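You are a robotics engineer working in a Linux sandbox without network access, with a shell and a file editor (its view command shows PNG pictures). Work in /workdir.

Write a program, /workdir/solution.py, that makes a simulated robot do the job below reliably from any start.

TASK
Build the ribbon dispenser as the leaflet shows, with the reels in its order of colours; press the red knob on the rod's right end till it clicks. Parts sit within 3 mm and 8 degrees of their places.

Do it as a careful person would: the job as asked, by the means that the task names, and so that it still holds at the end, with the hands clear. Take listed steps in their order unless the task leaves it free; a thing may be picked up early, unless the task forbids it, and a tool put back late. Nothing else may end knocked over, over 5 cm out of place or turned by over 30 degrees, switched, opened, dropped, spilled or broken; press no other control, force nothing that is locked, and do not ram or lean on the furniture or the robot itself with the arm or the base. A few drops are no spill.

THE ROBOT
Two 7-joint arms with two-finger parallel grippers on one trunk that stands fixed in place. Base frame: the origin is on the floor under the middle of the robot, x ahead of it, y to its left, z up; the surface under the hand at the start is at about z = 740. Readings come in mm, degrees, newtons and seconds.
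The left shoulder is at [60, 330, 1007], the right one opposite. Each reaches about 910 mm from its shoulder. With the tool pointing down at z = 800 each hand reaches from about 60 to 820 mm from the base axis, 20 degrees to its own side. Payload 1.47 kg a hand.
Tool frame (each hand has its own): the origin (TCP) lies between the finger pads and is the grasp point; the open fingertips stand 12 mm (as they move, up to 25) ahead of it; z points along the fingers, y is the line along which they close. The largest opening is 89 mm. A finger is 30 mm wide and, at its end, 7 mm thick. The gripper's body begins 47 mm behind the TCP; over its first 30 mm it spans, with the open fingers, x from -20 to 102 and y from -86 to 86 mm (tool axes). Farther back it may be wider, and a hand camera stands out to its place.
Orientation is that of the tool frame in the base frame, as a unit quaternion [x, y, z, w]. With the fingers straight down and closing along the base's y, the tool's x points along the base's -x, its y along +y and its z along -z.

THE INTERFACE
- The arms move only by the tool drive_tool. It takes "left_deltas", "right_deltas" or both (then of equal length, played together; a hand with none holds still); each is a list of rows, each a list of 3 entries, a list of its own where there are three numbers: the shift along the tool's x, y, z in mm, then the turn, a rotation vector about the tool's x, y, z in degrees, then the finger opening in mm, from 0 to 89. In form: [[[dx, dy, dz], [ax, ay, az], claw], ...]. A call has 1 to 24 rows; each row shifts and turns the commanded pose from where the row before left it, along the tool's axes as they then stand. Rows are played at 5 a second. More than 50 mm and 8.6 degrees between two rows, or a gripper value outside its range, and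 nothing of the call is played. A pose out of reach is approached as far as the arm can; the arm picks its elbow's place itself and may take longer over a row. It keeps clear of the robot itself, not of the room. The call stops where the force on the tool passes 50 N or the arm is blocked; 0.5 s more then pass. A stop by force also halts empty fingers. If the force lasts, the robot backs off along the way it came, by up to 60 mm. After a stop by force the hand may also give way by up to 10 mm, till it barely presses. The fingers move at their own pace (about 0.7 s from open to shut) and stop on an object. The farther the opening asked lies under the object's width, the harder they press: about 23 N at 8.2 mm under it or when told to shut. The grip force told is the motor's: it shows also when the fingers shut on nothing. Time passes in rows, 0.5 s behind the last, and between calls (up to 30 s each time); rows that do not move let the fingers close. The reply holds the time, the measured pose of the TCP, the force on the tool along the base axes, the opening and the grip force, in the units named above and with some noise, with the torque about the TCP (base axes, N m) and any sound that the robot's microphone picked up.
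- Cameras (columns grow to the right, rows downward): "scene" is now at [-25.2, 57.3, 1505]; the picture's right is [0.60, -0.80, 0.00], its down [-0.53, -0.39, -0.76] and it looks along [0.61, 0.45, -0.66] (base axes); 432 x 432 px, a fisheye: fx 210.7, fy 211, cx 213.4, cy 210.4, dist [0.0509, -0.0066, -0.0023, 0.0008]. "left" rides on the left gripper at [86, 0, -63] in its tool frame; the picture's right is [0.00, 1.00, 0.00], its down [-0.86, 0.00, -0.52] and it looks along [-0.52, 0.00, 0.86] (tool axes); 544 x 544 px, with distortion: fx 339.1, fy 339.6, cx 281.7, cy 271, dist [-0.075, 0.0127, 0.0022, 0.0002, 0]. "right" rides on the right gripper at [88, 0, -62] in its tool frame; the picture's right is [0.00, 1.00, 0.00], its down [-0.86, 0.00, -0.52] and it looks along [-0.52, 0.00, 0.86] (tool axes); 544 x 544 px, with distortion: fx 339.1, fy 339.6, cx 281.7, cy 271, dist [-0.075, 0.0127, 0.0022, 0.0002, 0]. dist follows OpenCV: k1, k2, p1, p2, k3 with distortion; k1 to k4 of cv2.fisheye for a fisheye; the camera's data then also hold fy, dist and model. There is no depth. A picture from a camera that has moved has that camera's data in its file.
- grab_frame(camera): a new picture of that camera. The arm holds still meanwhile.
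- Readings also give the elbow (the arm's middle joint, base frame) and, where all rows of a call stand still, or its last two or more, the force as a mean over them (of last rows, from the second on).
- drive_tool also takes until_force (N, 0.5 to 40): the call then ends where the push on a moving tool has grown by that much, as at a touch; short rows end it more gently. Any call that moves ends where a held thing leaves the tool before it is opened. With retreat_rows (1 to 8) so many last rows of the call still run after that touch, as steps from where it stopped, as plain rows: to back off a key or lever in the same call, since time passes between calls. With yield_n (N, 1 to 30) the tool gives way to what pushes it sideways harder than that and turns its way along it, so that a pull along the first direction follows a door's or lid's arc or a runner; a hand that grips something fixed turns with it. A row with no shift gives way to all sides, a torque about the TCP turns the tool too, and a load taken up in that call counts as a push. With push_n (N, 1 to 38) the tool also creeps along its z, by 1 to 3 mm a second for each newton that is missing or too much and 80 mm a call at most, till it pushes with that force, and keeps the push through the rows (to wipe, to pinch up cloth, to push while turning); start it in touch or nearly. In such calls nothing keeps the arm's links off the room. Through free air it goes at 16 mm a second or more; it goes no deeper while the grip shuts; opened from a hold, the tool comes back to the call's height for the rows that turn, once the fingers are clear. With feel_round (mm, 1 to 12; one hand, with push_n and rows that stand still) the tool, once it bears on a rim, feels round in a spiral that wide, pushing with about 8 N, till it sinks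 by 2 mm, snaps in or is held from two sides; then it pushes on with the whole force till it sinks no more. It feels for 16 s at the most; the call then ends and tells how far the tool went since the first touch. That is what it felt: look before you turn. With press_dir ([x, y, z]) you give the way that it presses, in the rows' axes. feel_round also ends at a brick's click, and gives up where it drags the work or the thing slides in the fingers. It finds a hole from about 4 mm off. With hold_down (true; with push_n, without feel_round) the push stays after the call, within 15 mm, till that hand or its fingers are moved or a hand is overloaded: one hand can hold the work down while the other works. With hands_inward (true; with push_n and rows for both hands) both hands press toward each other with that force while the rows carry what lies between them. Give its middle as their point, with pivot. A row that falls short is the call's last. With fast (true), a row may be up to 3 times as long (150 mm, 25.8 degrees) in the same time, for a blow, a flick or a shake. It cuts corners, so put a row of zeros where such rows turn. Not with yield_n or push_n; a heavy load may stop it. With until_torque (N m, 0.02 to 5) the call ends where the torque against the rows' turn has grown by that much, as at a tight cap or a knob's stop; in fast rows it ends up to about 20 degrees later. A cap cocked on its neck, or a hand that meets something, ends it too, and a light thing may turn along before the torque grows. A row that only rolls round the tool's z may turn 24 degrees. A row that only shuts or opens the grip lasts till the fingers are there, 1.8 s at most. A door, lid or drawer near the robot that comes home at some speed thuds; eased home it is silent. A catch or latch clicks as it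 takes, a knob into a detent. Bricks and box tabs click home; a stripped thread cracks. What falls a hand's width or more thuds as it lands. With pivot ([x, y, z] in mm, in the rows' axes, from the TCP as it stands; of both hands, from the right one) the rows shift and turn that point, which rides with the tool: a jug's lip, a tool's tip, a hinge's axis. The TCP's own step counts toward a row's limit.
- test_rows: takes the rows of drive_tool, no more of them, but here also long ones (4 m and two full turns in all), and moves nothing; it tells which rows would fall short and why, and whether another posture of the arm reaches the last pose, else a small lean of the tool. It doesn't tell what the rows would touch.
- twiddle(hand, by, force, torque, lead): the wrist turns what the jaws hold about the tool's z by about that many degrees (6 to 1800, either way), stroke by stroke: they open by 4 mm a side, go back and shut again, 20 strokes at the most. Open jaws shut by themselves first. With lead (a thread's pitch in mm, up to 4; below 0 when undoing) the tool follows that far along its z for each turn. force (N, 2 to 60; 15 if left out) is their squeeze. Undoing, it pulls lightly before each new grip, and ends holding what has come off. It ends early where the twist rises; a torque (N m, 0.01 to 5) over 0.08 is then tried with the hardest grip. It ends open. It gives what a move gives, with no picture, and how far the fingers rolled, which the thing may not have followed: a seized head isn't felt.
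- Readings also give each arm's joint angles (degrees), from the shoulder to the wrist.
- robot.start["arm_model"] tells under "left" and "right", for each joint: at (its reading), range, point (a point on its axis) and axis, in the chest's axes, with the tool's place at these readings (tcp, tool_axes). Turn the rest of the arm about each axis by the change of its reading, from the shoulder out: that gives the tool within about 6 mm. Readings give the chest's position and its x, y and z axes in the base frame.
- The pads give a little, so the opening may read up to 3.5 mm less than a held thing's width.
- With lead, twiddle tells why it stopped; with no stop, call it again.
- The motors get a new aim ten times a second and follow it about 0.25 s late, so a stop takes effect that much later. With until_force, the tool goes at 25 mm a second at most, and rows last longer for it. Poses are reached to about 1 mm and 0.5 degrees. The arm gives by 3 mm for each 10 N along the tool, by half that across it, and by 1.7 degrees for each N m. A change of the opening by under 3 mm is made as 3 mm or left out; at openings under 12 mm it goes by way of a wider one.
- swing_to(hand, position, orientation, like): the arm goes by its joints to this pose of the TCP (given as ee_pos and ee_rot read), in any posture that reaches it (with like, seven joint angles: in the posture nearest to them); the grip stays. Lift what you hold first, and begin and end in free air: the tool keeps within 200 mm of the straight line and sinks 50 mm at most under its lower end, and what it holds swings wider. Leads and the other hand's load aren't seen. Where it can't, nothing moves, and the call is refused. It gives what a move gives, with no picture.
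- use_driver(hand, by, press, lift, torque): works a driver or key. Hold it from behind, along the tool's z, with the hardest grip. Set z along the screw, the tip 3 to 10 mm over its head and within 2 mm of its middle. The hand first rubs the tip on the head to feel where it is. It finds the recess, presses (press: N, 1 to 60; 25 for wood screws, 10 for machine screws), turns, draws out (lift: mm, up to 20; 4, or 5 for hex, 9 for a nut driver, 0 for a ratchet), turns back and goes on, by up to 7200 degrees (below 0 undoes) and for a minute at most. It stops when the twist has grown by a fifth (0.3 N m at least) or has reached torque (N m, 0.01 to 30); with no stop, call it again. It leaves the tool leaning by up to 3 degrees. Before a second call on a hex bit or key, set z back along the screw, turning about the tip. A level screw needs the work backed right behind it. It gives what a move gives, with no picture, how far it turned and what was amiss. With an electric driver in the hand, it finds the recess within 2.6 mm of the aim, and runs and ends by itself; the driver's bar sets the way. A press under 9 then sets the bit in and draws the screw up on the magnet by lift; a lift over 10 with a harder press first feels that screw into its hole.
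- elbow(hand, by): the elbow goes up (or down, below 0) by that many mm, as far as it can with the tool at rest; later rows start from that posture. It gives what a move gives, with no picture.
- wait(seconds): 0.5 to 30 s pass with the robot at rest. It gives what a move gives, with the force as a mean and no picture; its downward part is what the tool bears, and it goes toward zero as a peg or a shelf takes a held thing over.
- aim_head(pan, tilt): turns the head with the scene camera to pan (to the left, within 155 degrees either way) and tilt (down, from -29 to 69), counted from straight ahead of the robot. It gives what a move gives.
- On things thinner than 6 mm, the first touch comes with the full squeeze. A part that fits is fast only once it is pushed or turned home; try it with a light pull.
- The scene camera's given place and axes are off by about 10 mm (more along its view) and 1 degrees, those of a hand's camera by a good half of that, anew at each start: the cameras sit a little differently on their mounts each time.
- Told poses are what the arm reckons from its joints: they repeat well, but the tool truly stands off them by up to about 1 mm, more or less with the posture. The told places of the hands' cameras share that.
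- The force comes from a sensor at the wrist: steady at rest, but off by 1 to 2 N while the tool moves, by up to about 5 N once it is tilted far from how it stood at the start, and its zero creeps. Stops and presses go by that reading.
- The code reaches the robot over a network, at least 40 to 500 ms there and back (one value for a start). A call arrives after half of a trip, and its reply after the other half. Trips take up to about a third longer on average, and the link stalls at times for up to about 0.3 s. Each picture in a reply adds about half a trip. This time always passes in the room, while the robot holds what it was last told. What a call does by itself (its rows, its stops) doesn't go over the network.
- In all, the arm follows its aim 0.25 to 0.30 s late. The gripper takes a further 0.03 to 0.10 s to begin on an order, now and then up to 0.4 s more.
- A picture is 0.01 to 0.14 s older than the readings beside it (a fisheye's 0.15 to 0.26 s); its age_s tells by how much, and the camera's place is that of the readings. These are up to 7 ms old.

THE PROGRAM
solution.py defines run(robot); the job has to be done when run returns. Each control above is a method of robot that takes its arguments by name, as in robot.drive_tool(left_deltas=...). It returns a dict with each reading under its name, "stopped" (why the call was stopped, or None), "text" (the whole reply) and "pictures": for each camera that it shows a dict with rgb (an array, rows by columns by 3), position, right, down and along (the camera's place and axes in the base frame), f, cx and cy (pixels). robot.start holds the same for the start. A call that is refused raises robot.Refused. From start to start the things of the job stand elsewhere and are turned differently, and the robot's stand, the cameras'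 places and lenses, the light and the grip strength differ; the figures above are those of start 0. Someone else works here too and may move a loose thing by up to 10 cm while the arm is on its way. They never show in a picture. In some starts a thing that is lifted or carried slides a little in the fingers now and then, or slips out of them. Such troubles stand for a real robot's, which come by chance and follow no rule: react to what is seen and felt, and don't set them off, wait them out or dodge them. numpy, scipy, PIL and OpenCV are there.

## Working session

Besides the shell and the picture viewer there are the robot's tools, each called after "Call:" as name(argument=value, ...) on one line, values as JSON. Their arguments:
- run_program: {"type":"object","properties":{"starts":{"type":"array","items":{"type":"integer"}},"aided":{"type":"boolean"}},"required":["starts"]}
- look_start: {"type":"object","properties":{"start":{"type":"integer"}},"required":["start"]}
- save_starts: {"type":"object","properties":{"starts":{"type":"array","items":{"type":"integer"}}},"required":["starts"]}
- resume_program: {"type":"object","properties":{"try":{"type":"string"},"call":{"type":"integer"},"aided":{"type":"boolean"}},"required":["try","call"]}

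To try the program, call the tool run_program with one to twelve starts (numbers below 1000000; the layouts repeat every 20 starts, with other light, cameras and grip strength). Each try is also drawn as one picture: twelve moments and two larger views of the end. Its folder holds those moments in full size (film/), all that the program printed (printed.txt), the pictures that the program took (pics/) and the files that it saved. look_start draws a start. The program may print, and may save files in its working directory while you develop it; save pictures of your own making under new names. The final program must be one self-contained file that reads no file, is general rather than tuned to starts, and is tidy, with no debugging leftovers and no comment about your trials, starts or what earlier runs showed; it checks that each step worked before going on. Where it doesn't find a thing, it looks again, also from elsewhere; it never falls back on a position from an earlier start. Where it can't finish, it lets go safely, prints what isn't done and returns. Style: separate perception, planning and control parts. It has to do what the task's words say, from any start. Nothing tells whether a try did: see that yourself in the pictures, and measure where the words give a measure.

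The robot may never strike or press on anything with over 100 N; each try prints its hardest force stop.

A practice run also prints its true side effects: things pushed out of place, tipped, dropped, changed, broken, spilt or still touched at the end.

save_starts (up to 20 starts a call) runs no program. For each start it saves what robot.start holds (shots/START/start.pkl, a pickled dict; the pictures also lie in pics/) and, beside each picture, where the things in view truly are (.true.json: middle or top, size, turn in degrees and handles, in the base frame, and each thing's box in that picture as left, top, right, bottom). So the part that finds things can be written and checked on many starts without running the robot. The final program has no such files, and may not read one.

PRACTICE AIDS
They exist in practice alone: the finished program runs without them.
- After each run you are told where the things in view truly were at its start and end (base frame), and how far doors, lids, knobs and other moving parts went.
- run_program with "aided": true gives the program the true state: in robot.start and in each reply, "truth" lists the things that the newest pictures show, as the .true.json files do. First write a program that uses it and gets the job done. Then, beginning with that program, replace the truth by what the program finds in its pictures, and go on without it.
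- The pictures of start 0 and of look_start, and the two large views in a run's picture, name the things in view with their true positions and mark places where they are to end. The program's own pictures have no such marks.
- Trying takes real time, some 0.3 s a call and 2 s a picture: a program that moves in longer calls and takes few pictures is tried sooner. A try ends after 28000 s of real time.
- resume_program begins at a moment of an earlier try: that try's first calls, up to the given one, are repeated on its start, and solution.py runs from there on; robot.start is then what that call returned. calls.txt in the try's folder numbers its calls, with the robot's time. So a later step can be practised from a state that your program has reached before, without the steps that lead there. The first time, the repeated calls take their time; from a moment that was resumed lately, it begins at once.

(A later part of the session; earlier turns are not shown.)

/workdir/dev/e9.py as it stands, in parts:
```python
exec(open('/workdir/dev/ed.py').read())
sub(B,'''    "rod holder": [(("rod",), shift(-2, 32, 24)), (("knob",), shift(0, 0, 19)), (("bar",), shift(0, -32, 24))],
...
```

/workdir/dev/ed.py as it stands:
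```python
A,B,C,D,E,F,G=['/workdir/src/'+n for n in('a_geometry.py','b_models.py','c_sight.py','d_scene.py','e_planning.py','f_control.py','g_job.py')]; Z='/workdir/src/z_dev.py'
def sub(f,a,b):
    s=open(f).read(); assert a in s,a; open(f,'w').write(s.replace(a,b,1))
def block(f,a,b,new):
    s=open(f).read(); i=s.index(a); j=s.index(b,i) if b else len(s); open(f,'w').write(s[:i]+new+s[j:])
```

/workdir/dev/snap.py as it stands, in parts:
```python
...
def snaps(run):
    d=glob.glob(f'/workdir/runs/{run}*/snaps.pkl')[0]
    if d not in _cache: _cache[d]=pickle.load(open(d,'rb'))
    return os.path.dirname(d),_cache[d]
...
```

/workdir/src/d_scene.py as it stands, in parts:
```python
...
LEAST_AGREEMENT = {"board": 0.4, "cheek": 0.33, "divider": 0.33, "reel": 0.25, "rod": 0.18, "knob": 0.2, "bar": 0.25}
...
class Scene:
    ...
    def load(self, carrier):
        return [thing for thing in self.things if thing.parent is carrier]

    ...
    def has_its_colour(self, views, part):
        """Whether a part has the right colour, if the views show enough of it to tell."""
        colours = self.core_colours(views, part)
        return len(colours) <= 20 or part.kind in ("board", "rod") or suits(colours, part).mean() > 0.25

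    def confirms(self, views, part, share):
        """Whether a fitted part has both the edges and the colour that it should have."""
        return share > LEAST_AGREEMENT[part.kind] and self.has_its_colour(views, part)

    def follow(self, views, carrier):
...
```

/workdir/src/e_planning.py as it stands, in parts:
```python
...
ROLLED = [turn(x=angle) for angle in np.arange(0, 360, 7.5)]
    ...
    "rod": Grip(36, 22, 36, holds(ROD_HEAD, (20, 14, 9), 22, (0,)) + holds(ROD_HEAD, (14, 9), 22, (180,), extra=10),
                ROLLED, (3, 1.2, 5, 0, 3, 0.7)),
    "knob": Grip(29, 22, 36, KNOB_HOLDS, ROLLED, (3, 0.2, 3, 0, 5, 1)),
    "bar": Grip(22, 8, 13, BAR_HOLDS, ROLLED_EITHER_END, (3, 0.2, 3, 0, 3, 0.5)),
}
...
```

```bash
cd /workdir; cat > dev/e10.py <<'E'
exec(open('/workdir/dev/ed.py').read())
sub(D,'''        """Whether a fitted part has both the edges and the colour that it should have."""
        return share > LEAST_AGREEMENT[part.kind] and self.has_its_colour(views, part)
''','''        """Whether a fitted part has both the edges and the colour that it should have. A pale one takes on the tint
        of what is near, so very good edges will do for it."""
        spare = share - LEAST_AGREEMENT[part.kind]
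        return spare > 0.25 and not part.colour or spare > 0 and self.has_its_colour(views, part)
''')
sub(E,'''ROLLED_EITHER_END, (3, 0.2, 3, 0, 3, 0.5)),''','''ROLLED_EITHER_END, (3, 0.2, 3, 0, 3, 0.5), 0.6),''')
sub(E,'''                ROLLED, (3, 1.2, 5, 0, 3, 0.7)),''','''                ROLLED, (3, 1.2, 5, 0, 3, 0.7), 0.35),''')
E
python3 dev/e10.py; cat > dev/moves.py <<'E'
import glob,pickle,sys,numpy as np
for d in sorted(glob.glob(f'/workdir/runs/{sys.argv[1]}*/snaps.pkl')):
    D=pickle.load(open(d,'rb')); last={}; out=[]
    marks=sorted(D.get('marks',{}).items())
    for s in D['snaps']:
        if not s['truth']: continue
        held=[t[0] for t in s['state']['things'] if t[1] in('left','right')]
        for t in s['truth']:
            n=t['name']
            if not any(k in n for k in('board','holder','knob','reel rod','bar')): continue
            c=np.array(t['centre'])
            if n in last and 12<np.linalg.norm(c-last[n][0])<130 and abs(c[2]-last[n][0][2])<6 and c[2]<770 and not (n=='dispenser board' and s['call']>last[n][1]+8):
                out.append('%s@%d-%d %s yaw %s>%s'%(n,last[n][1],s['call'],(c-last[n][0])[:2],last[n][2],t['yaw']))
            last[n]=(c,s['call'],t['yaw'])
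    if out: print(d.split('/')[-2],' | '.join(out[:4]))
E
python3 dev/moves.py '0[12]' 2>&1 | cut -c1-250
```

```text
010_start3 dispenser board@22-30 [-15. -70.] yaw -179.0>179.0
017_start23 dispenser board@33-35 [  4. -94.] yaw -179.0>-178.0
020_start42 rod knob@950-968 [ 40. -60.] yaw -161.0>-172.0 | rod knob@1002-1018 [ 1. 45.] yaw -169.0>179.0 | rod knob@1121-1126 [-71.  30.] yaw -153.0>-101.0 | rod knob@1154-1170 [ 76. -47.] yaw -101.0>-117.0
020_start47 rod knob@660-662 [-3. 52.] yaw -179.0>-6.0
020_start49 rod knob@1158-1173 [-51.  21.] yaw -173.0>173.0
020_start51 rod knob@1037-1053 [-54.  20.] yaw 13.0>12.0 | rod knob@1078-1093 [ 32. -24.] yaw 12.0>40.0 | rod knob@1131-1147 [-28.  24.] yaw 40.0>16.0 | rod knob@1324-1343 [ 61. -21.] yaw 9.0>-15.0
025_start62 dispenser board@36-38 [-27. -48.] yaw 52.0>52.0
```

```bash
cd /workdir && ls && ls src dev && cp -r src src_v6 && wc -l src/* && cat dev/build.py
```

```text
data
dev
pics
runs
shots
solution.py
src
src_v1
src_v2
src_v3
src_v4
src_v5
start0
dev:
ba.py
base.py
build.py
cal1_0.pkl
cal1_1.pkl
cal2_1.pkl
cal_left.pkl
cal_right.pkl
cam.py
ctl0.py
e1.py
e10.py
e2.py
e3.py
e4.py
e5.py
e6.py
e7.py
e8.py
e9.py
ed.py
ends.py
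fit0.py
fit1.py
fit2.py
fit3.py
fitcore.py
lg.sh
lib.py
margins.py
mont.py
moves.py
q.py
sab.py
slides.py
snap.py
t1.py
t10.py
t11.py
t12.py
t13.py
t14.py
t15.py
t2.py
t3.py
t4.py
t5.py
t6.py
t7.py
t8.py
t9.py

src:
a_geometry.py
b_models.py
c_sight.py
d_scene.py
e_planning.py
f_control.py
g_job.py
z_dev.py
   108 src/a_geometry.py
   277 src/b_models.py
   289 src/c_sight.py
   555 src/d_scene.py
   480 src/e_planning.py
   159 src/f_control.py
   653 src/g_job.py
   117 src/z_dev.py
  2638 total
"""build.py [final] | [RUN CALL] [extra.py]"""
import sys,glob,pickle,zlib,base64
a=sys.argv[1:]
src=''.join(open(f).read() for f in sorted(glob.glob('/workdir/src/[a-y]_*.py')))
if a[:1]!=['final']:
    extra=open(a.pop()).read() if a and a[-1].endswith('.py') else ''
    res=None
    if a:
        d=pickle.load(open(glob.glob(f'/workdir/runs/{a[0]}*/snaps.pkl')[0],'rb')); st=d['marks'][int(a[1])][1]
        st['pics']={v['hand']:v['pic'] for s in d['snaps'] for v in s['views']}
        res=base64.b64encode(zlib.compress(pickle.dumps((int(a[1]),st)))).decode()
    src+='\nRESUME=%r\n'%res+open('/workdir/src/z_dev.py').read()+'\n'+extra
open('/workdir/solution.py','w').write(src)
compile(src,'s','exec')
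```

```bash
cd /workdir && cat src/a_geometry.py src/b_models.py
```

```text
"""Builds the ribbon dispenser with two arms.

Parts: geometry, models, perception, planning, control, and the job itself.
Lengths are in mm, angles in degrees, poses are 4 x 4 matrices in the base frame.
"""
import contextlib
import copy
import functools
import itertools

import cv2
import numpy as np
from scipy.spatial import cKDTree
from scipy.spatial.transform import Rotation

# ---------------------------------------------------------------------------
# Geometry
# ---------------------------------------------------------------------------

UP = np.array([0.0, 0.0, 1.0])


def shift(x=0.0, y=0.0, z=0.0):
    pose = np.eye(4)
    pose[:3, 3] = x, y, z
    return pose


def turn(x=0.0, y=0.0, z=0.0):
    """The turn by a rotation vector."""
    pose = np.eye(4)
    pose[:3, :3] = Rotation.from_rotvec([x, y, z], degrees=True).as_matrix()
    return pose


def twist(six):
    return shift(*six[:3]) @ turn(*six[3:6])


def twists(sixes):
    poses = np.tile(np.eye(4), (len(sixes), 1, 1))
    poses[:, :3, :3], poses[:, :3, 3] = Rotation.from_rotvec(sixes[:, 3:], degrees=True).as_matrix(), sixes[:, :3]
    return poses


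def untwist(pose):
    return np.r_[pose[:3, 3], Rotation.from_matrix(pose[:3, :3]).as_rotvec(degrees=True)]


def frame(origin, x, z):
    """The pose with this z axis and an x axis as near to the given one as can be."""
    z = unit(z)
    y = unit(np.cross(z, x))
    pose = shift(*origin)
    pose[:3, :3] = np.column_stack([np.cross(y, z), y, z])
    return pose


def inverse(pose):
    out = np.eye(4)
    out[:3, :3] = pose[:3, :3].T
    out[:3, 3] = -pose[:3, :3].T @ pose[:3, 3]
    return out


def carry(pose, points):
    return np.asarray(points, float) @ pose[:3, :3].T + pose[:3, 3]


def carry_all(poses, points):
    return points @ np.swapaxes(poses[..., :3, :3], -1, -2) + poses[..., None, :3, 3]


def rolled(poses, toward):
    """The poses turned about their x axes, till their z axes point as nearly as they can this way."""
    out = poses.copy()
    out[..., :3, 1] = unit(np.cross(toward + 1e-6, poses[..., :3, 0]))
    out[..., :3, 2] = np.cross(poses[..., :3, 0], out[..., :3, 1])
    return out


def unit(vector):
    vector = np.asarray(vector, float)
    return vector / np.maximum(np.linalg.norm(vector, axis=-1, keepdims=True), 1e-12)


def wrap(angle):
    return (angle + 180.0) % 360.0 - 180.0


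def yaw_of(pose):
    return float(np.degrees(np.arctan2(pose[1, 0], pose[0, 0])))


def angle_between(a, b):
    return float(np.degrees(np.arccos(np.clip(unit(a) @ unit(b), -1.0, 1.0))))


def apart(a, b):
    """Distance and angle between two poses."""
    six = untwist(inverse(a) @ b)
    return float(np.linalg.norm(six[:3])), float(np.linalg.norm(six[3:]))


def blend(a, b, share):
    """The pose that lies this share of the way from a to b."""
    return a @ twist(share * untwist(inverse(a) @ b))



# ---------------------------------------------------------------------------
# Models: the shapes of the things, and of the hand
# ---------------------------------------------------------------------------

PITCH = 31.0          # from slot to slot on the board
SLOT_Y = 11.0         # the slots lie this far behind the board's middle
SLOT_FLOOR = 4.0
BOARD_TOP = 14.0
RIB_TOP = 21.0
AXLE_Z = 44.0         # the rod's height over the table
CHEEK_FACE = 80.5     # the cheeks' outer faces, from the board's middle
BAR_Y, BAR_Z = -31.0, 27.0
ROD_HALF = 96.5
ROD_NECK = -79.5      # where the rod's head meets its shaft
KNOB_HALF = 9.5
FINGER_HALF = 16.0    # half a finger's width


class Box:
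    """A box between two corners, given in the frame pose."""

    def __init__(self, low, high, pose=np.eye(4)):
        self.low, self.high = np.minimum(low, high).astype(float), np.maximum(low, high).astype(float)
        self.pose = pose

    def at(self, pose, margin=0.0):
        return Box(self.low - margin, self.high + margin, pose @ self.pose)

    def gap(self, points):
        """How far the points are outside; below zero, inside."""
        local = carry(inverse(self.pose), points)
        over = np.maximum(self.low - local, local - self.high)
        return np.linalg.norm(np.maximum(over, 0.0), axis=-1) + np.minimum(over.max(axis=-1), 0.0)

    def crossing(self, points, eye):
        """Where the lines from the points to the eye enter and leave the box, and their ways."""
        back = inverse(self.pose)
        points = carry(back, points)
        way = carry(back, eye) - points
        length = np.linalg.norm(way, axis=1)
        way = way / length[:, None] + 1e-9
        a, b = (self.low - points) / way, (self.high - points) / way
        enter = np.maximum(np.minimum(a, b).max(axis=1), 0.6)
        return enter, np.minimum(np.maximum(a, b).min(axis=1), length), way

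    def hides(self, points, eye):
        enter, leave, _ = self.crossing(points, eye)
        return leave > enter

    def lattice(self, spacing):
        axes = [np.linspace(a, b, int(np.ceil((b - a) / spacing)) + 1) for a, b in zip(self.low, self.high)]
        return np.stack(np.meshgrid(*axes), axis=-1).reshape(-1, 3)

    def centreline(self):
        return carry(self.pose, np.linspace(0, 1, 25)[:, None] * [0, 0, self.high[2]])

    def skin(self, spacing):
        points = self.lattice(spacing)
        outside = (np.isclose(points, self.low) | np.isclose(points, self.high)).any(axis=1)
        return carry(self.pose, points[outside])


class Shape:
    """A rigid shape: its creases, its solid, boxes that enclose it, and its flanks if it is round about x."""

    def __init__(self, creases, solid, boxes, flanks=()):
        self.solid, self.boxes, self.flanks = solid, boxes, flanks
        self.hull = Box(np.min([box.low for box in boxes], axis=0), np.max([box.high for box in boxes], axis=0))
        self.middle = (self.hull.low + self.hull.high) / 2
        samples = [self.sample(crease) for crease in creases]
        self.points, self.tangents = (np.vstack(column) for column in zip(*samples))
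        lattice = self.hull.lattice(2.0)
        steps = np.vstack([np.eye(3), -np.eye(3)]) * 1.5
        deep = np.all([solid(*(lattice + step).T) & (self.hull.gap(lattice + step) < 0) for step in steps], axis=0)
        self.core = np.random.default_rng(0).permutation(lattice[deep])[:300]
        self.skin = np.vstack([box.skin(6.0) for box in boxes])

    @staticmethod
    def sample(line, spacing=2.0):
        line = np.asarray(line, float)
        legs = np.diff(line, axis=0)
        run = np.r_[0.0, np.cumsum(np.linalg.norm(legs, axis=1))]
        count = max(1, int(run[-1] / spacing))
        at = (np.arange(count) + 0.5) / count * run[-1]
        leg = np.searchsorted(run, at) - 1
        return line[leg] + unit(legs[leg]) * (at - run[leg])[:, None], unit(legs[leg])

    def edges(self, eye):
        """Points on the creases and on the outline seen from the eye, with their tangents."""
        samples = [(self.points, self.tangents)]
        distance, side = np.hypot(eye[1], eye[2]), np.arctan2(eye[2], eye[1])
        for (x0, r0), (x1, r1) in self.flanks:
            share = (r0 + (r1 - r0) / (x1 - x0) * (eye[0] - x0)) / max(distance, 1e-6)
            if abs(share) < 1:
                for angle in side + np.arccos(share) * np.array([-1, 1]):
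                    c, s = np.cos(angle), np.sin(angle)
                    samples.append(self.sample([(x0, r0 * c, r0 * s), (x1, r1 * c, r1 * s)]))
        return tuple(np.vstack(column) for column in zip(*samples))

    def hides(self, points, eye):
        enter, leave, way = self.hull.crossing(points, eye)
        hidden = leave > enter
        depth = enter[hidden, None] + (leave - enter)[hidden, None] * np.linspace(0.03, 0.99, 28) ** 1.4
        probes = points[hidden, None] + way[hidden, None] * depth[..., None]
        hidden[hidden] = self.solid(*np.moveaxis(probes, -1, 0)).any(axis=1)
        return hidden


def rectangle(x0, x1, y0, y1, z):
    corners = [(x0, y0, z), (x1, y0, z), (x1, y1, z), (x0, y1, z)]
    return [[corners[i - 1], corners[i]] for i in range(4)]


def circle(x, radius, z=0.0):
    angle = np.linspace(0, 2 * np.pi, 73)
    return np.column_stack([np.full(73, x), radius * np.cos(angle), z + radius * np.sin(angle)])


def board_shape():
    """x runs from left to right, y to the back, z up from the table."""
    creases = rectangle(-92, 92, -45, 45, BOARD_TOP)
    for x in PITCH * (np.arange(6) - 2.5):
        creases += rectangle(x - 3.5, x + 3.5, SLOT_Y - 22.5, SLOT_Y + 22.5, BOARD_TOP)
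    for x, side in itertools.product(PITCH * (np.arange(5) - 2), (-1, 1)):
        creases += rectangle(x - 11, x + 11, SLOT_Y + 16 * side, SLOT_Y + 22 * side, RIB_TOP)

    def solid(x, y, z):
        u, v = np.abs(x - PITCH * np.clip(np.round(x / PITCH), -2, 2)), np.abs(y - SLOT_Y)
        slot = (np.abs(u - PITCH / 2) < 3.6) & (v < 22.6)
        rib = (u < 10.9) & (v > 16.1) & (v < 21.9) & (z < RIB_TOP - 0.1)
        return (z < BOARD_TOP - 0.1) & (np.abs(x) < 91.9) & (np.abs(y) < 44.9) & ~slot | rib

    ribs = [Box([-73, SLOT_Y + 16 * side, BOARD_TOP], [73, SLOT_Y + 22 * side, RIB_TOP]) for side in (-1, 1)]
    return Shape(creases, solid, [Box([-92, -45, 0], [92, 45, BOARD_TOP])] + ribs)


def holder_shape(x, y, top, posts):
    def solid(a, b, c):
        return (np.abs(a) < x - 0.1) & (np.abs(b) < y - 0.1) & (c < top - 0.1)

    return Shape(rectangle(-x, x, -y, y, top) + rectangle(-x, x, -y, y, 0.0), solid,
                 [Box([-x, -y, 0], [x, y, top])] + posts)


def plate_shape(arm):
    """A divider, or with its arm toward -y a cheek. x runs through it, z up from the middle of its foot."""
    first = np.arctan2(-26, 22) + np.arccos(14 / np.hypot(26, 22))
    angle = np.linspace(first, np.pi - first, 25)
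    arc = np.column_stack([14 * np.cos(angle), 40 + 14 * np.sin(angle)])
    rest = [(-22, 14), (-22, 0)]
    boxes = [Box([-3, -22, 0], [3, 22, 24]), Box([-3, -19, 24], [3, 19, 36]), Box([-3, -15, 36], [3, 15, 54])]
    if arm:
        rest = [(-19.8, 21.7), (-29.5, 29.3), (-37.4, 29.3), (-37.4, 19), (-46.6, 19), (-46.6, 29.3),
                (-52, 29.3), (-52, 10.6), (-22, 10.6), (-22, 0)]
        boxes.append(Box([-3, -52, 10.6], [3, -19, 29.3]))
    corners = [arc[-1], *rest, (22, 0), (22, 14), arc[0]]
    creases = [[(-2.9, *corner), (2.9, *corner)] for corner in rest[1:] + [(22, 0)]]
    for x in (-2.9, 2.9):
        creases += [[(x, *a), (x, *b)] for a, b in zip(corners, corners[1:])]
        creases += [np.column_stack([np.full(len(arc), x), arc]), circle(x, 5, 40)]
    face = np.zeros((560, 760), np.uint8)
    cv2.fillPoly(face, [np.round((np.vstack([arc, corners[1:-1]]) + [53, 1]) * 10).astype(np.int32)], 1)
    cv2.circle(face, (530, 410), 50, 0, -1)
    face = cv2.erode(face, np.ones((5, 5))) > 0

    def solid(x, y, z):
        row, column = np.clip(z * 10 + 10.5, 0, 559).astype(int), np.clip(y * 10 + 530.5, 0, 759).astype(int)
        return face[row, column] & (np.abs(x) < 2.8)

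    return Shape(creases, solid, boxes)


def round_shape(profile, rings, flanks, boxes, bore=0.0):
    """A shape that is round about x; profile and rings are pairs of x and radius."""
    xs, radii = np.array(profile, float).T

    def solid(x, y, z):
        radius = np.hypot(y, z)
        return (radius < np.interp(x, xs, radii) - 0.12) & (radius >= bore) & (x > xs[0] + 0.1) & (x < xs[-1] - 0.1)

    return Shape([circle(*ring) for ring in rings], solid, [Box([a, -r, -r], [b, r, r]) for a, b, r in boxes], flanks)


def reel_shape():
    profile = [(-11, 28), (-9.5, 28), (-9.49, 26.5), (9.49, 26.5), (9.5, 28), (11, 28)]
    rings = [(x, r) for x in (-11, 11) for r in (28, 22, 12, 7)] + profile[2:4]
    shape = round_shape(profile, rings, [profile[2:4]], [(-11, 11, 28)], bore=7.1)
    shape.boxes = [Box([-11, -y, -z], [11, y, z]) for y, z in ((28, 10), (26, 20), (20, 26), (10, 28))]
    shape.skin = np.vstack([circle(x, 28)[::3] for x in (-11, 0, 11)])
    return shape


def rod_shape():
    """The head lies toward -x."""
    profile = [(-96.5, 8), (-93.5, 11), (-81, 11), (ROD_NECK, 9.5), (ROD_NECK + 0.01, 4), (94, 4), (ROD_HALF, 2)]
    return round_shape(profile, profile, [profile[i:i + 2] for i in (0, 1, 4, 5)],
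                       [(-ROD_HALF, ROD_NECK, 11), (ROD_NECK, ROD_HALF, 4)])


def knob_shape():
    """The bore opens toward -x."""
    profile = [(-KNOB_HALF, 9), (-7.5, 11), (6.5, 11), (KNOB_HALF, 8)]
    return round_shape(profile, profile + [(-KNOB_HALF, 5.2)], [profile[1:3], profile[2:4]],
                       [(-KNOB_HALF, KNOB_HALF, 11)])


def bar_shape():
    profile = [(-86.5, 6.5), (-83.5, 6.5), (-83.49, 3.8), (83.49, 3.8), (83.5, 6.5), (86.5, 6.5)]
    return round_shape(profile, profile[:2] + profile[4:], [profile[i:i + 2] for i in (0, 2, 4)],
                       [(-86.5, -83.5, 6.5), (-83.5, 83.5, 4), (83.5, 86.5, 6.5)])


def fingers_shape():
    """The dark outline that the open fingers show to their own camera, in the tool frame."""
    creases, boxes = [], []
    for side in (-1, 1):
        inner, outer = 45.2 * side, 52.1 * side
        creases += [[(-16, inner, 7.7), (-16, inner, -21.9)], [(-12, inner, 11.7), (12, inner, 11.7)],
                    [(16, outer, 8.1), (16, outer, -3.9)], [(14, 47.2 * side, 12.3), (14, 50.7 * side, 12.3)]]
        boxes.append(Box([-16, inner, -30], [16, outer, 12.3]))
    return Shape(creases, lambda x, y, z: np.zeros(np.shape(x), bool), boxes)


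SHAPES = {
    "board": board_shape(),
    "reel holder": holder_shape(128, 28, 8, [Box([-122, -24, 8], [122, 24, 15])]),
    "plate holder": holder_shape(112, 32, 14, []),
    "rod holder": holder_shape(75, 45, 8, [Box([x, y, 8], [x + 12, y + 18, 25]) for x in (-63, 51) for y in (-41, 23)]),
    "cheek": plate_shape(arm=True),
    "divider": plate_shape(arm=False),
    "reel": reel_shape(),
    "rod": rod_shape(),
    "knob": knob_shape(),
    "bar": bar_shape(),
    "fingers": fingers_shape(),
}

SPACING = {"board": PITCH, "reel holder": 54.0, "plate holder": 37.6}
# The seats of each holder: the kinds of part that a seat may hold, and the seat's place.
SEATS = {
    "reel holder": [(("reel",), shift(SPACING["reel holder"] * (i - 2), 0, 38)) for i in range(5)],
    "plate holder": [(("divider", "cheek"), shift(SPACING["plate holder"] * (i - 2.5), 0, 4)) for i in range(6)],
    "rod holder": [(("rod",), shift(-2, 32, 24)), (("knob",), shift(0, 0, 19)), (("bar",), shift(0, -32, 24))],
}


def places():
    """Where the parts belong on the board: the slots and the bays from left to right, then rod, knob and bar."""
    return ([shift(PITCH * (i - 2.5), SLOT_Y, SLOT_FLOOR) for i in range(6)],
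            [shift(PITCH * (i - 2), SLOT_Y, AXLE_Z) for i in range(5)],
            shift(-CHEEK_FACE - 1 - ROD_NECK, SLOT_Y, AXLE_Z), shift(CHEEK_FACE + KNOB_HALF + 1, SLOT_Y, AXLE_Z),
            shift(0, BAR_Y, BAR_Z))


SLOTS, BAYS, ROD_PLACE, KNOB_PLACE, BAR_PLACE = places()
ALL_PLACES = {"cheek": SLOTS[::5], "divider": SLOTS[1:5], "reel": BAYS, "rod": [ROD_PLACE], "knob": [KNOB_PLACE],
              "bar": [BAR_PLACE]}


def fingertip(opening):
    """How far the fingertips stand ahead of the TCP."""
    return np.sqrt(55.0 ** 2 - (opening / 2 - 8.9) ** 2) - 30.0


def hand_boxes(opening):
    """Boxes that enclose a hand, in its tool frame: first the fingers, last the camera and the wrist."""
    tip, half = fingertip(opening), opening / 2
    boxes = []
    for y0, y1, z0, z1, x in ((half, half + 7.5, tip - 10, tip, FINGER_HALF),
                              (half, half + 12.5, tip - 42, tip - 10, FINGER_HALF),
                              (half - 6, half + 20, tip - 58, tip - 38, 18),
                              (0, max(50, half + 40), -80, tip - 54, 18)):
        boxes += [Box([-x, y0 * side, z0], [x, y1 * side, z1]) for side in (-1, 1)]
    return boxes + [Box([-38, -52, -165], [38, 52, -47]), Box([-66, -21, -136], [-38, 21, -84]),
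                    Box([38, -26, -110], [106, 26, -47]), Box([-52, -52, -300], [52, 52, -165])]
```

```bash
cd /workdir && cat src/c_sight.py
```

```text
# ---------------------------------------------------------------------------
# Perception, first half: pictures, and fitting shapes to their edges
# ---------------------------------------------------------------------------

HANDS = ("left", "right")
CAMERA_MOUNT = frame([86.5, 0.0, -62.8], [0, 1, 0], [-0.5165, 0.0, 0.8563])
WOOD = (160, 128, 90)


class Link:
    """A pose that a fit may change. It is expected at mean, give or take spread (three shifts, three turns)."""

    def __init__(self, pose=np.eye(4), spread=(0, 0, 0, 0, 0, 0)):
        self.pose, self.mean, self.spread = pose, pose, np.array(spread, float)

    def strayed(self):
        return untwist(inverse(self.mean) @ self.pose)

    def nudge(self, step):
        self.pose = self.pose @ twist(step)


class Lens:
    """How a lens departs from its data: focal length (per cent), centre (pixels), distortion (per cent)."""

    def __init__(self):
        self.error, self.spread = np.zeros(4), np.array([0.3, 1.5, 1.5, 0.1])

    def strayed(self):
        return self.error

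    def nudge(self, step):
        self.error = self.error + step


def pose_of(chain):
    return functools.reduce(np.matmul, [link.pose for link in chain])


class Thing:
    """A thing and its pose on its parent, which is another thing or a hand."""

    def __init__(self, kind, parent, pose, spread):
        self.kind, self.shape, self.colour = kind, SHAPES.get(kind), None
        self.put(parent, pose, spread)

    def put(self, parent, pose, spread):
        self.parent, self.link = parent, Link(pose, spread)

    def chain(self, tools):
        if self.parent in HANDS:
            return tools[self.parent] + [self.link]
        return (self.parent.chain(tools) if self.parent else []) + [self.link]

    def in_hand(self):
        return self.parent in HANDS or self.parent is not None and self.parent.in_hand()

    def pose(self, tools=None):
        return pose_of(self.chain(tools))


def edge_field(image):
    """For each pixel the way of its edge as cosine and sine of twice the angle, scaled by how clear the edge is."""
    smooth = cv2.GaussianBlur(image.astype(np.float32), (0, 0), 0.8)
    gx, gy = (cv2.Sobel(smooth, cv2.CV_32F, *order, scale=0.125) for order in ((1, 0), (0, 1)))
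    field = cv2.GaussianBlur(np.dstack([(gx * gx - gy * gy).sum(axis=2), 2 * (gx * gy).sum(axis=2)]), (0, 0), 0.8)
    return field / (np.linalg.norm(field, axis=2, keepdims=True) + 60.0)


def doubled(directions):
    x, y = np.moveaxis(directions, -1, 0)
    return np.stack([x * x - y * y, 2 * x * y], axis=-1)


def pick(image, pixels):
    """The image's values at an array of rows by columns of pixels."""
    return cv2.remap(image, pixels.astype(np.float32), None, cv2.INTER_LINEAR)


def hsv(rgb):
    return cv2.cvtColor(rgb.astype(np.float32) / 255, cv2.COLOR_RGB2HSV)


def balance(rgb):
    """The picture with its colour cast and exposure evened out by the wood that it shows."""
    hue, saturation, brightness = np.moveaxis(hsv(rgb[::4, ::4]), -1, 0)
    wood = rgb[::4, ::4][(hue > 20) & (hue < 52) & (saturation > 0.22) & (saturation < 0.7) & (brightness > 0.3)]
    gain = np.array(WOOD) / np.median(wood, axis=0) if len(wood) > 300 else 1.0
    return np.clip(cv2.GaussianBlur(rgb, (0, 0), 0.6) * gain, 0, 255).astype(np.uint8)


class View:
    """A picture of a hand's camera, with the chains of links that lead to both tools as they then stood."""

    def __init__(self, picture, hand, mount, lens, tools, openings):
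        self.picture, self.hand, self.lens, self.tools, self.openings = picture, hand, lens, tools, openings
        self.chain = tools[hand] + [mount]
        self.rgb = np.ascontiguousarray(picture["rgb"])
        self.light = cv2.GaussianBlur(self.rgb.astype(np.float32) ** 2 / 255, (0, 0), 0.6)
        self.field = edge_field(self.rgb)
        self.balanced = balance(self.rgb)

    @property
    def eye(self):
        return pose_of(self.chain)[:3, 3]

    def moved(self, tools, openings):
        """This view as it would be with the hands at other poses; good only for asking what it shows."""
        view = copy.copy(self)
        view.tools, view.openings = {hand: [Link(pose)] for hand, pose in tools.items()}, openings
        view.chain = view.tools[self.hand] + self.chain[-1:]
        return view

    def project(self, points, lens_step=0.0):
        data, error = self.picture, self.lens.error + lens_step
        k1, k2, p1, p2, k3 = data["dist"]
        x, y, z = np.moveaxis(carry(inverse(pose_of(self.chain)), points), -1, 0)
        x, y = x / np.maximum(z, 1e-3), y / np.maximum(z, 1e-3)
        rr = np.minimum(x * x + y * y, 4.0)
        radial = 1 + rr * (k1 + error[3] / 100 + rr * (k2 + rr * k3))
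        u = x * radial + 2 * p1 * x * y + p2 * (rr + 2 * x * x)
        v = y * radial + p1 * (rr + 2 * y * y) + 2 * p2 * x * y
        zoom = 1 + error[0] / 100
        pixels = np.stack([u * data["f"] * zoom + data["cx"] + error[1],
                           v * data["fy"] * zoom + data["cy"] + error[2]], axis=-1)
        return np.where(rr[..., None] < 4.0, pixels, -100.0)

    def shows(self, points, things=(), hands=HANDS):
        """Which points lie in the picture, with none of these things and hands before them."""
        pixels, eye = self.project(points), self.eye
        seen = np.all((pixels > 4) & (pixels < np.array(self.rgb.shape[1::-1]) - 5), axis=1)
        for hand in hands:
            boxes = hand_boxes(self.openings[hand])
            for box in boxes[:-2] if hand == self.hand else boxes:
                seen[seen] = ~box.at(pose_of(self.tools[hand]), 0.7).hides(points[seen], eye)
        for thing in things:
            back = inverse(thing.pose(self.tools))
            seen[seen] = ~thing.shape.hides(carry(back, points[seen]), carry(back, eye))
        return seen

    def colours(self, points):
        """Hue (degrees), saturation and brightness (0 to 1) where the points appear."""
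        return hsv(pick(self.balanced, self.project(points).reshape(-1, 1, 2)))[:, 0]

    def flatten(self, points):
        """The picture laid on a grid of points, and where on it something is seen."""
        coarse = points[::3, ::3]
        seen = self.shows(coarse.reshape(-1, 3)).reshape(coarse.shape[:2]).astype(np.uint8)
        seen = cv2.resize(cv2.erode(seen, np.ones((3, 3))), points.shape[1::-1], interpolation=cv2.INTER_NEAREST)
        return pick(self.balanced, self.project(points)), seen > 0


class Trace:
    """The edge points of a thing that a view ought to show."""

    def __init__(self, view, thing, others):
        self.view, self.thing, self.chain = view, thing, thing.chain(view.tools)
        pose = pose_of(self.chain)
        points, tangents = thing.shape.edges(carry(inverse(pose), view.eye))
        if thing.kind == "fingers":
            seen = view.shows(carry(pose, points), hands=()) & (thing.parent == view.hand)
        else:
            seen = view.shows(carry(pose, points), {thing, *others})
        self.points, self.tangents = points[seen], tangents[seen]
        self.trust = np.ones(len(self.points))

    def project(self, poses=None):
        """The points in the base frame and in the picture, and the edges' normals there."""
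        poses = pose_of(self.chain) if poses is None else poses
        points = carry_all(poses, self.points)
        pixels = self.view.project(points)
        along = unit(self.view.project(carry_all(poses, self.points + 0.2 * self.tangents)) - pixels)
        return points, pixels, along[..., ::-1] * [-1, 1]

    def measure(self, reach):
        """How far the picture's edges lie off the points along the normals, and how clear they are."""
        _, pixels, normals = self.project()
        steps = np.arange(-reach - 1, reach + 1.01, 0.5)
        line = pixels[:, None] + steps[None, :, None] * normals[:, None]
        along = (normals[:, ::-1] * [1, -1])[:, None]
        light = np.mean([pick(self.view.light, line + side * along) for side in (-1.2, 0, 1.2)], axis=0)
        slope = np.linalg.norm(light[:, 2:] - light[:, :-2], axis=2)
        shade = np.sqrt(255 * np.maximum(light, 0))
        contrast = np.linalg.norm(shade[:, 2:] - shade[:, :-2], axis=2)
        peak = (slope[:, 1:-1] >= slope[:, :-2]) & (slope[:, 1:-1] > slope[:, 2:])
        merit = peak * slope[:, 1:-1] * np.exp(-2 * (steps[2:-2] / reach) ** 2)
        row, best = np.arange(len(pixels)), merit.argmax(axis=1) + 1
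        before, top, after = slope[row, best - 1], slope[row, best], slope[row, best + 1]
        offset = steps[best + 1] + 0.25 * (before - after) / np.minimum(before - 2 * top + after, -1e-6)
        clear = np.clip((contrast[row, best] - 3) / 12, 0, 1) * peak.any(axis=1)
        return np.clip(offset, -reach, reach), clear * self.trust

    def support(self, poses=None):
        """How much edge of the right way the picture has under each point."""
        _, pixels, normals = self.project(poses)
        field = pick(self.view.field, pixels.reshape(-1, len(self.points), 2)).reshape(pixels.shape)
        return (field * doubled(normals)).sum(axis=-1)

    def jacobian(self, columns, width):
        points, pixels, normals = self.project()

        def rate(moved):
            return ((moved - pixels) * normals).sum(axis=1) / 0.1

        pull = np.column_stack([rate(self.view.project(points + 0.1 * axis)) for axis in np.eye(3)])
        rows = np.zeros((len(points), width))
        for chain, sign in ((self.chain, 1), (self.view.chain, -1)):
            for depth, link in enumerate(chain):
                if link in columns:
                    pose = pose_of(chain[:depth + 1])
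                    local = pull @ pose[:3, :3]
                    lever = np.radians(np.cross(carry(inverse(pose), points), local))
                    rows[:, columns[link]] += sign * np.hstack([local, lever])
        if self.view.lens in columns:
            rows[:, columns[self.view.lens]] = np.column_stack(
                [rate(self.view.project(points, 0.1 * axis)) for axis in np.eye(4)])
        return rows


def traces_of(views, things, others):
    """The traces of the things in the views. Edges that run close beside others are hardly trusted."""
    found = []
    for view in views:
        traces = [trace for trace in (Trace(view, thing, others) for thing in things) if len(trace.points) > 2]
        if not traces:
            continue
        _, pixels, normals = (np.vstack(column) for column in zip(*(trace.project() for trace in traces)))
        a, b = cKDTree(pixels).query_pairs(5, output_type="ndarray").T
        across = np.abs(((pixels[a] - pixels[b]) * normals[a]).sum(axis=1))
        crowded = (np.abs((normals[a] * normals[b]).sum(axis=1)) > 0.95) & (across > 0.7) & (across < 3)
        trust = np.ones(len(pixels))
        trust[np.r_[a[crowded], b[crowded]]] = 0.1
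        for trace, share in zip(traces, np.split(trust, np.cumsum([len(trace.points) for trace in traces]))):
            trace.trust = share
        found += traces
    return found


def fit(traces, free, reaches):
    """Changes the free links and lenses till the traces lie on the pictures' edges, seeking ever nearer."""
    if not traces:
        return
    free = list(dict.fromkeys(free))
    ends = np.cumsum([len(item.spread) for item in free])
    columns = {item: slice(end - len(item.spread), end) for item, end in zip(free, ends)}
    stiffness = 1 / np.maximum(np.concatenate([item.spread for item in free]), 1e-4) ** 2
    for reach in reaches:
        offset, clear = (np.concatenate(column) for column in zip(*(trace.measure(reach) for trace in traces)))
        rows = np.vstack([trace.jacobian(columns, ends[-1]) for trace in traces])
        strayed = np.concatenate([item.strayed() for item in free])
        step = np.zeros(ends[-1])
        for scale in reach / np.array([2.0, 3.0, 4.0, 4.0]):
            weighted = rows.T * (clear / (1 + ((offset - rows @ step) / scale) ** 2) ** 2)
            step = np.linalg.solve(weighted @ rows + np.diag(stiffness), weighted @ offset - stiffness * strayed)
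        for item in free:
            item.nudge(step[columns[item]])


def sweep(traces, link, spans, steps):
    """Sets the link to the pose on a grid about it (six spans and steps) where the traces have most support."""
    axes = [np.arange(-int(span / step), int(span / step) + 1) * step for span, step in zip(spans, steps)]
    sixes = np.array(list(itertools.product(*axes)), float)
    moves = twists(sixes)
    support = -0.01 * np.linalg.norm(sixes / np.maximum(spans, 1e-6), axis=1)
    total = sum(len(trace.points) for trace in traces)
    for trace in traces:
        few = copy.copy(trace)
        stride = max(1, total // 250)
        few.points, few.tangents = trace.points[::stride], trace.tangents[::stride]
        if link in trace.chain:
            pivot = pose_of(trace.chain[:trace.chain.index(link) + 1])
            poses = pivot @ moves @ inverse(pivot) @ pose_of(trace.chain)
        else:
            pivot = pose_of(trace.view.chain)
            poses = pivot @ np.linalg.inv(moves) @ inverse(pivot) @ pose_of(trace.chain)
        support += few.support(poses).sum(axis=1) * stride / total
    link.nudge(sixes[support.argmax()])


def agreement(traces):
    """The share of the traces' points that lie on an edge of the picture."""
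    hits = total = 0.0
    for trace in traces:
        offset, clear = trace.measure(2.5)
        hits += (np.minimum(clear * 2, trace.trust) * (np.abs(offset) < 0.8) * (trace.support() > 0.1)).sum()
        total += trace.trust.sum()
    return hits / (total + 10)
```

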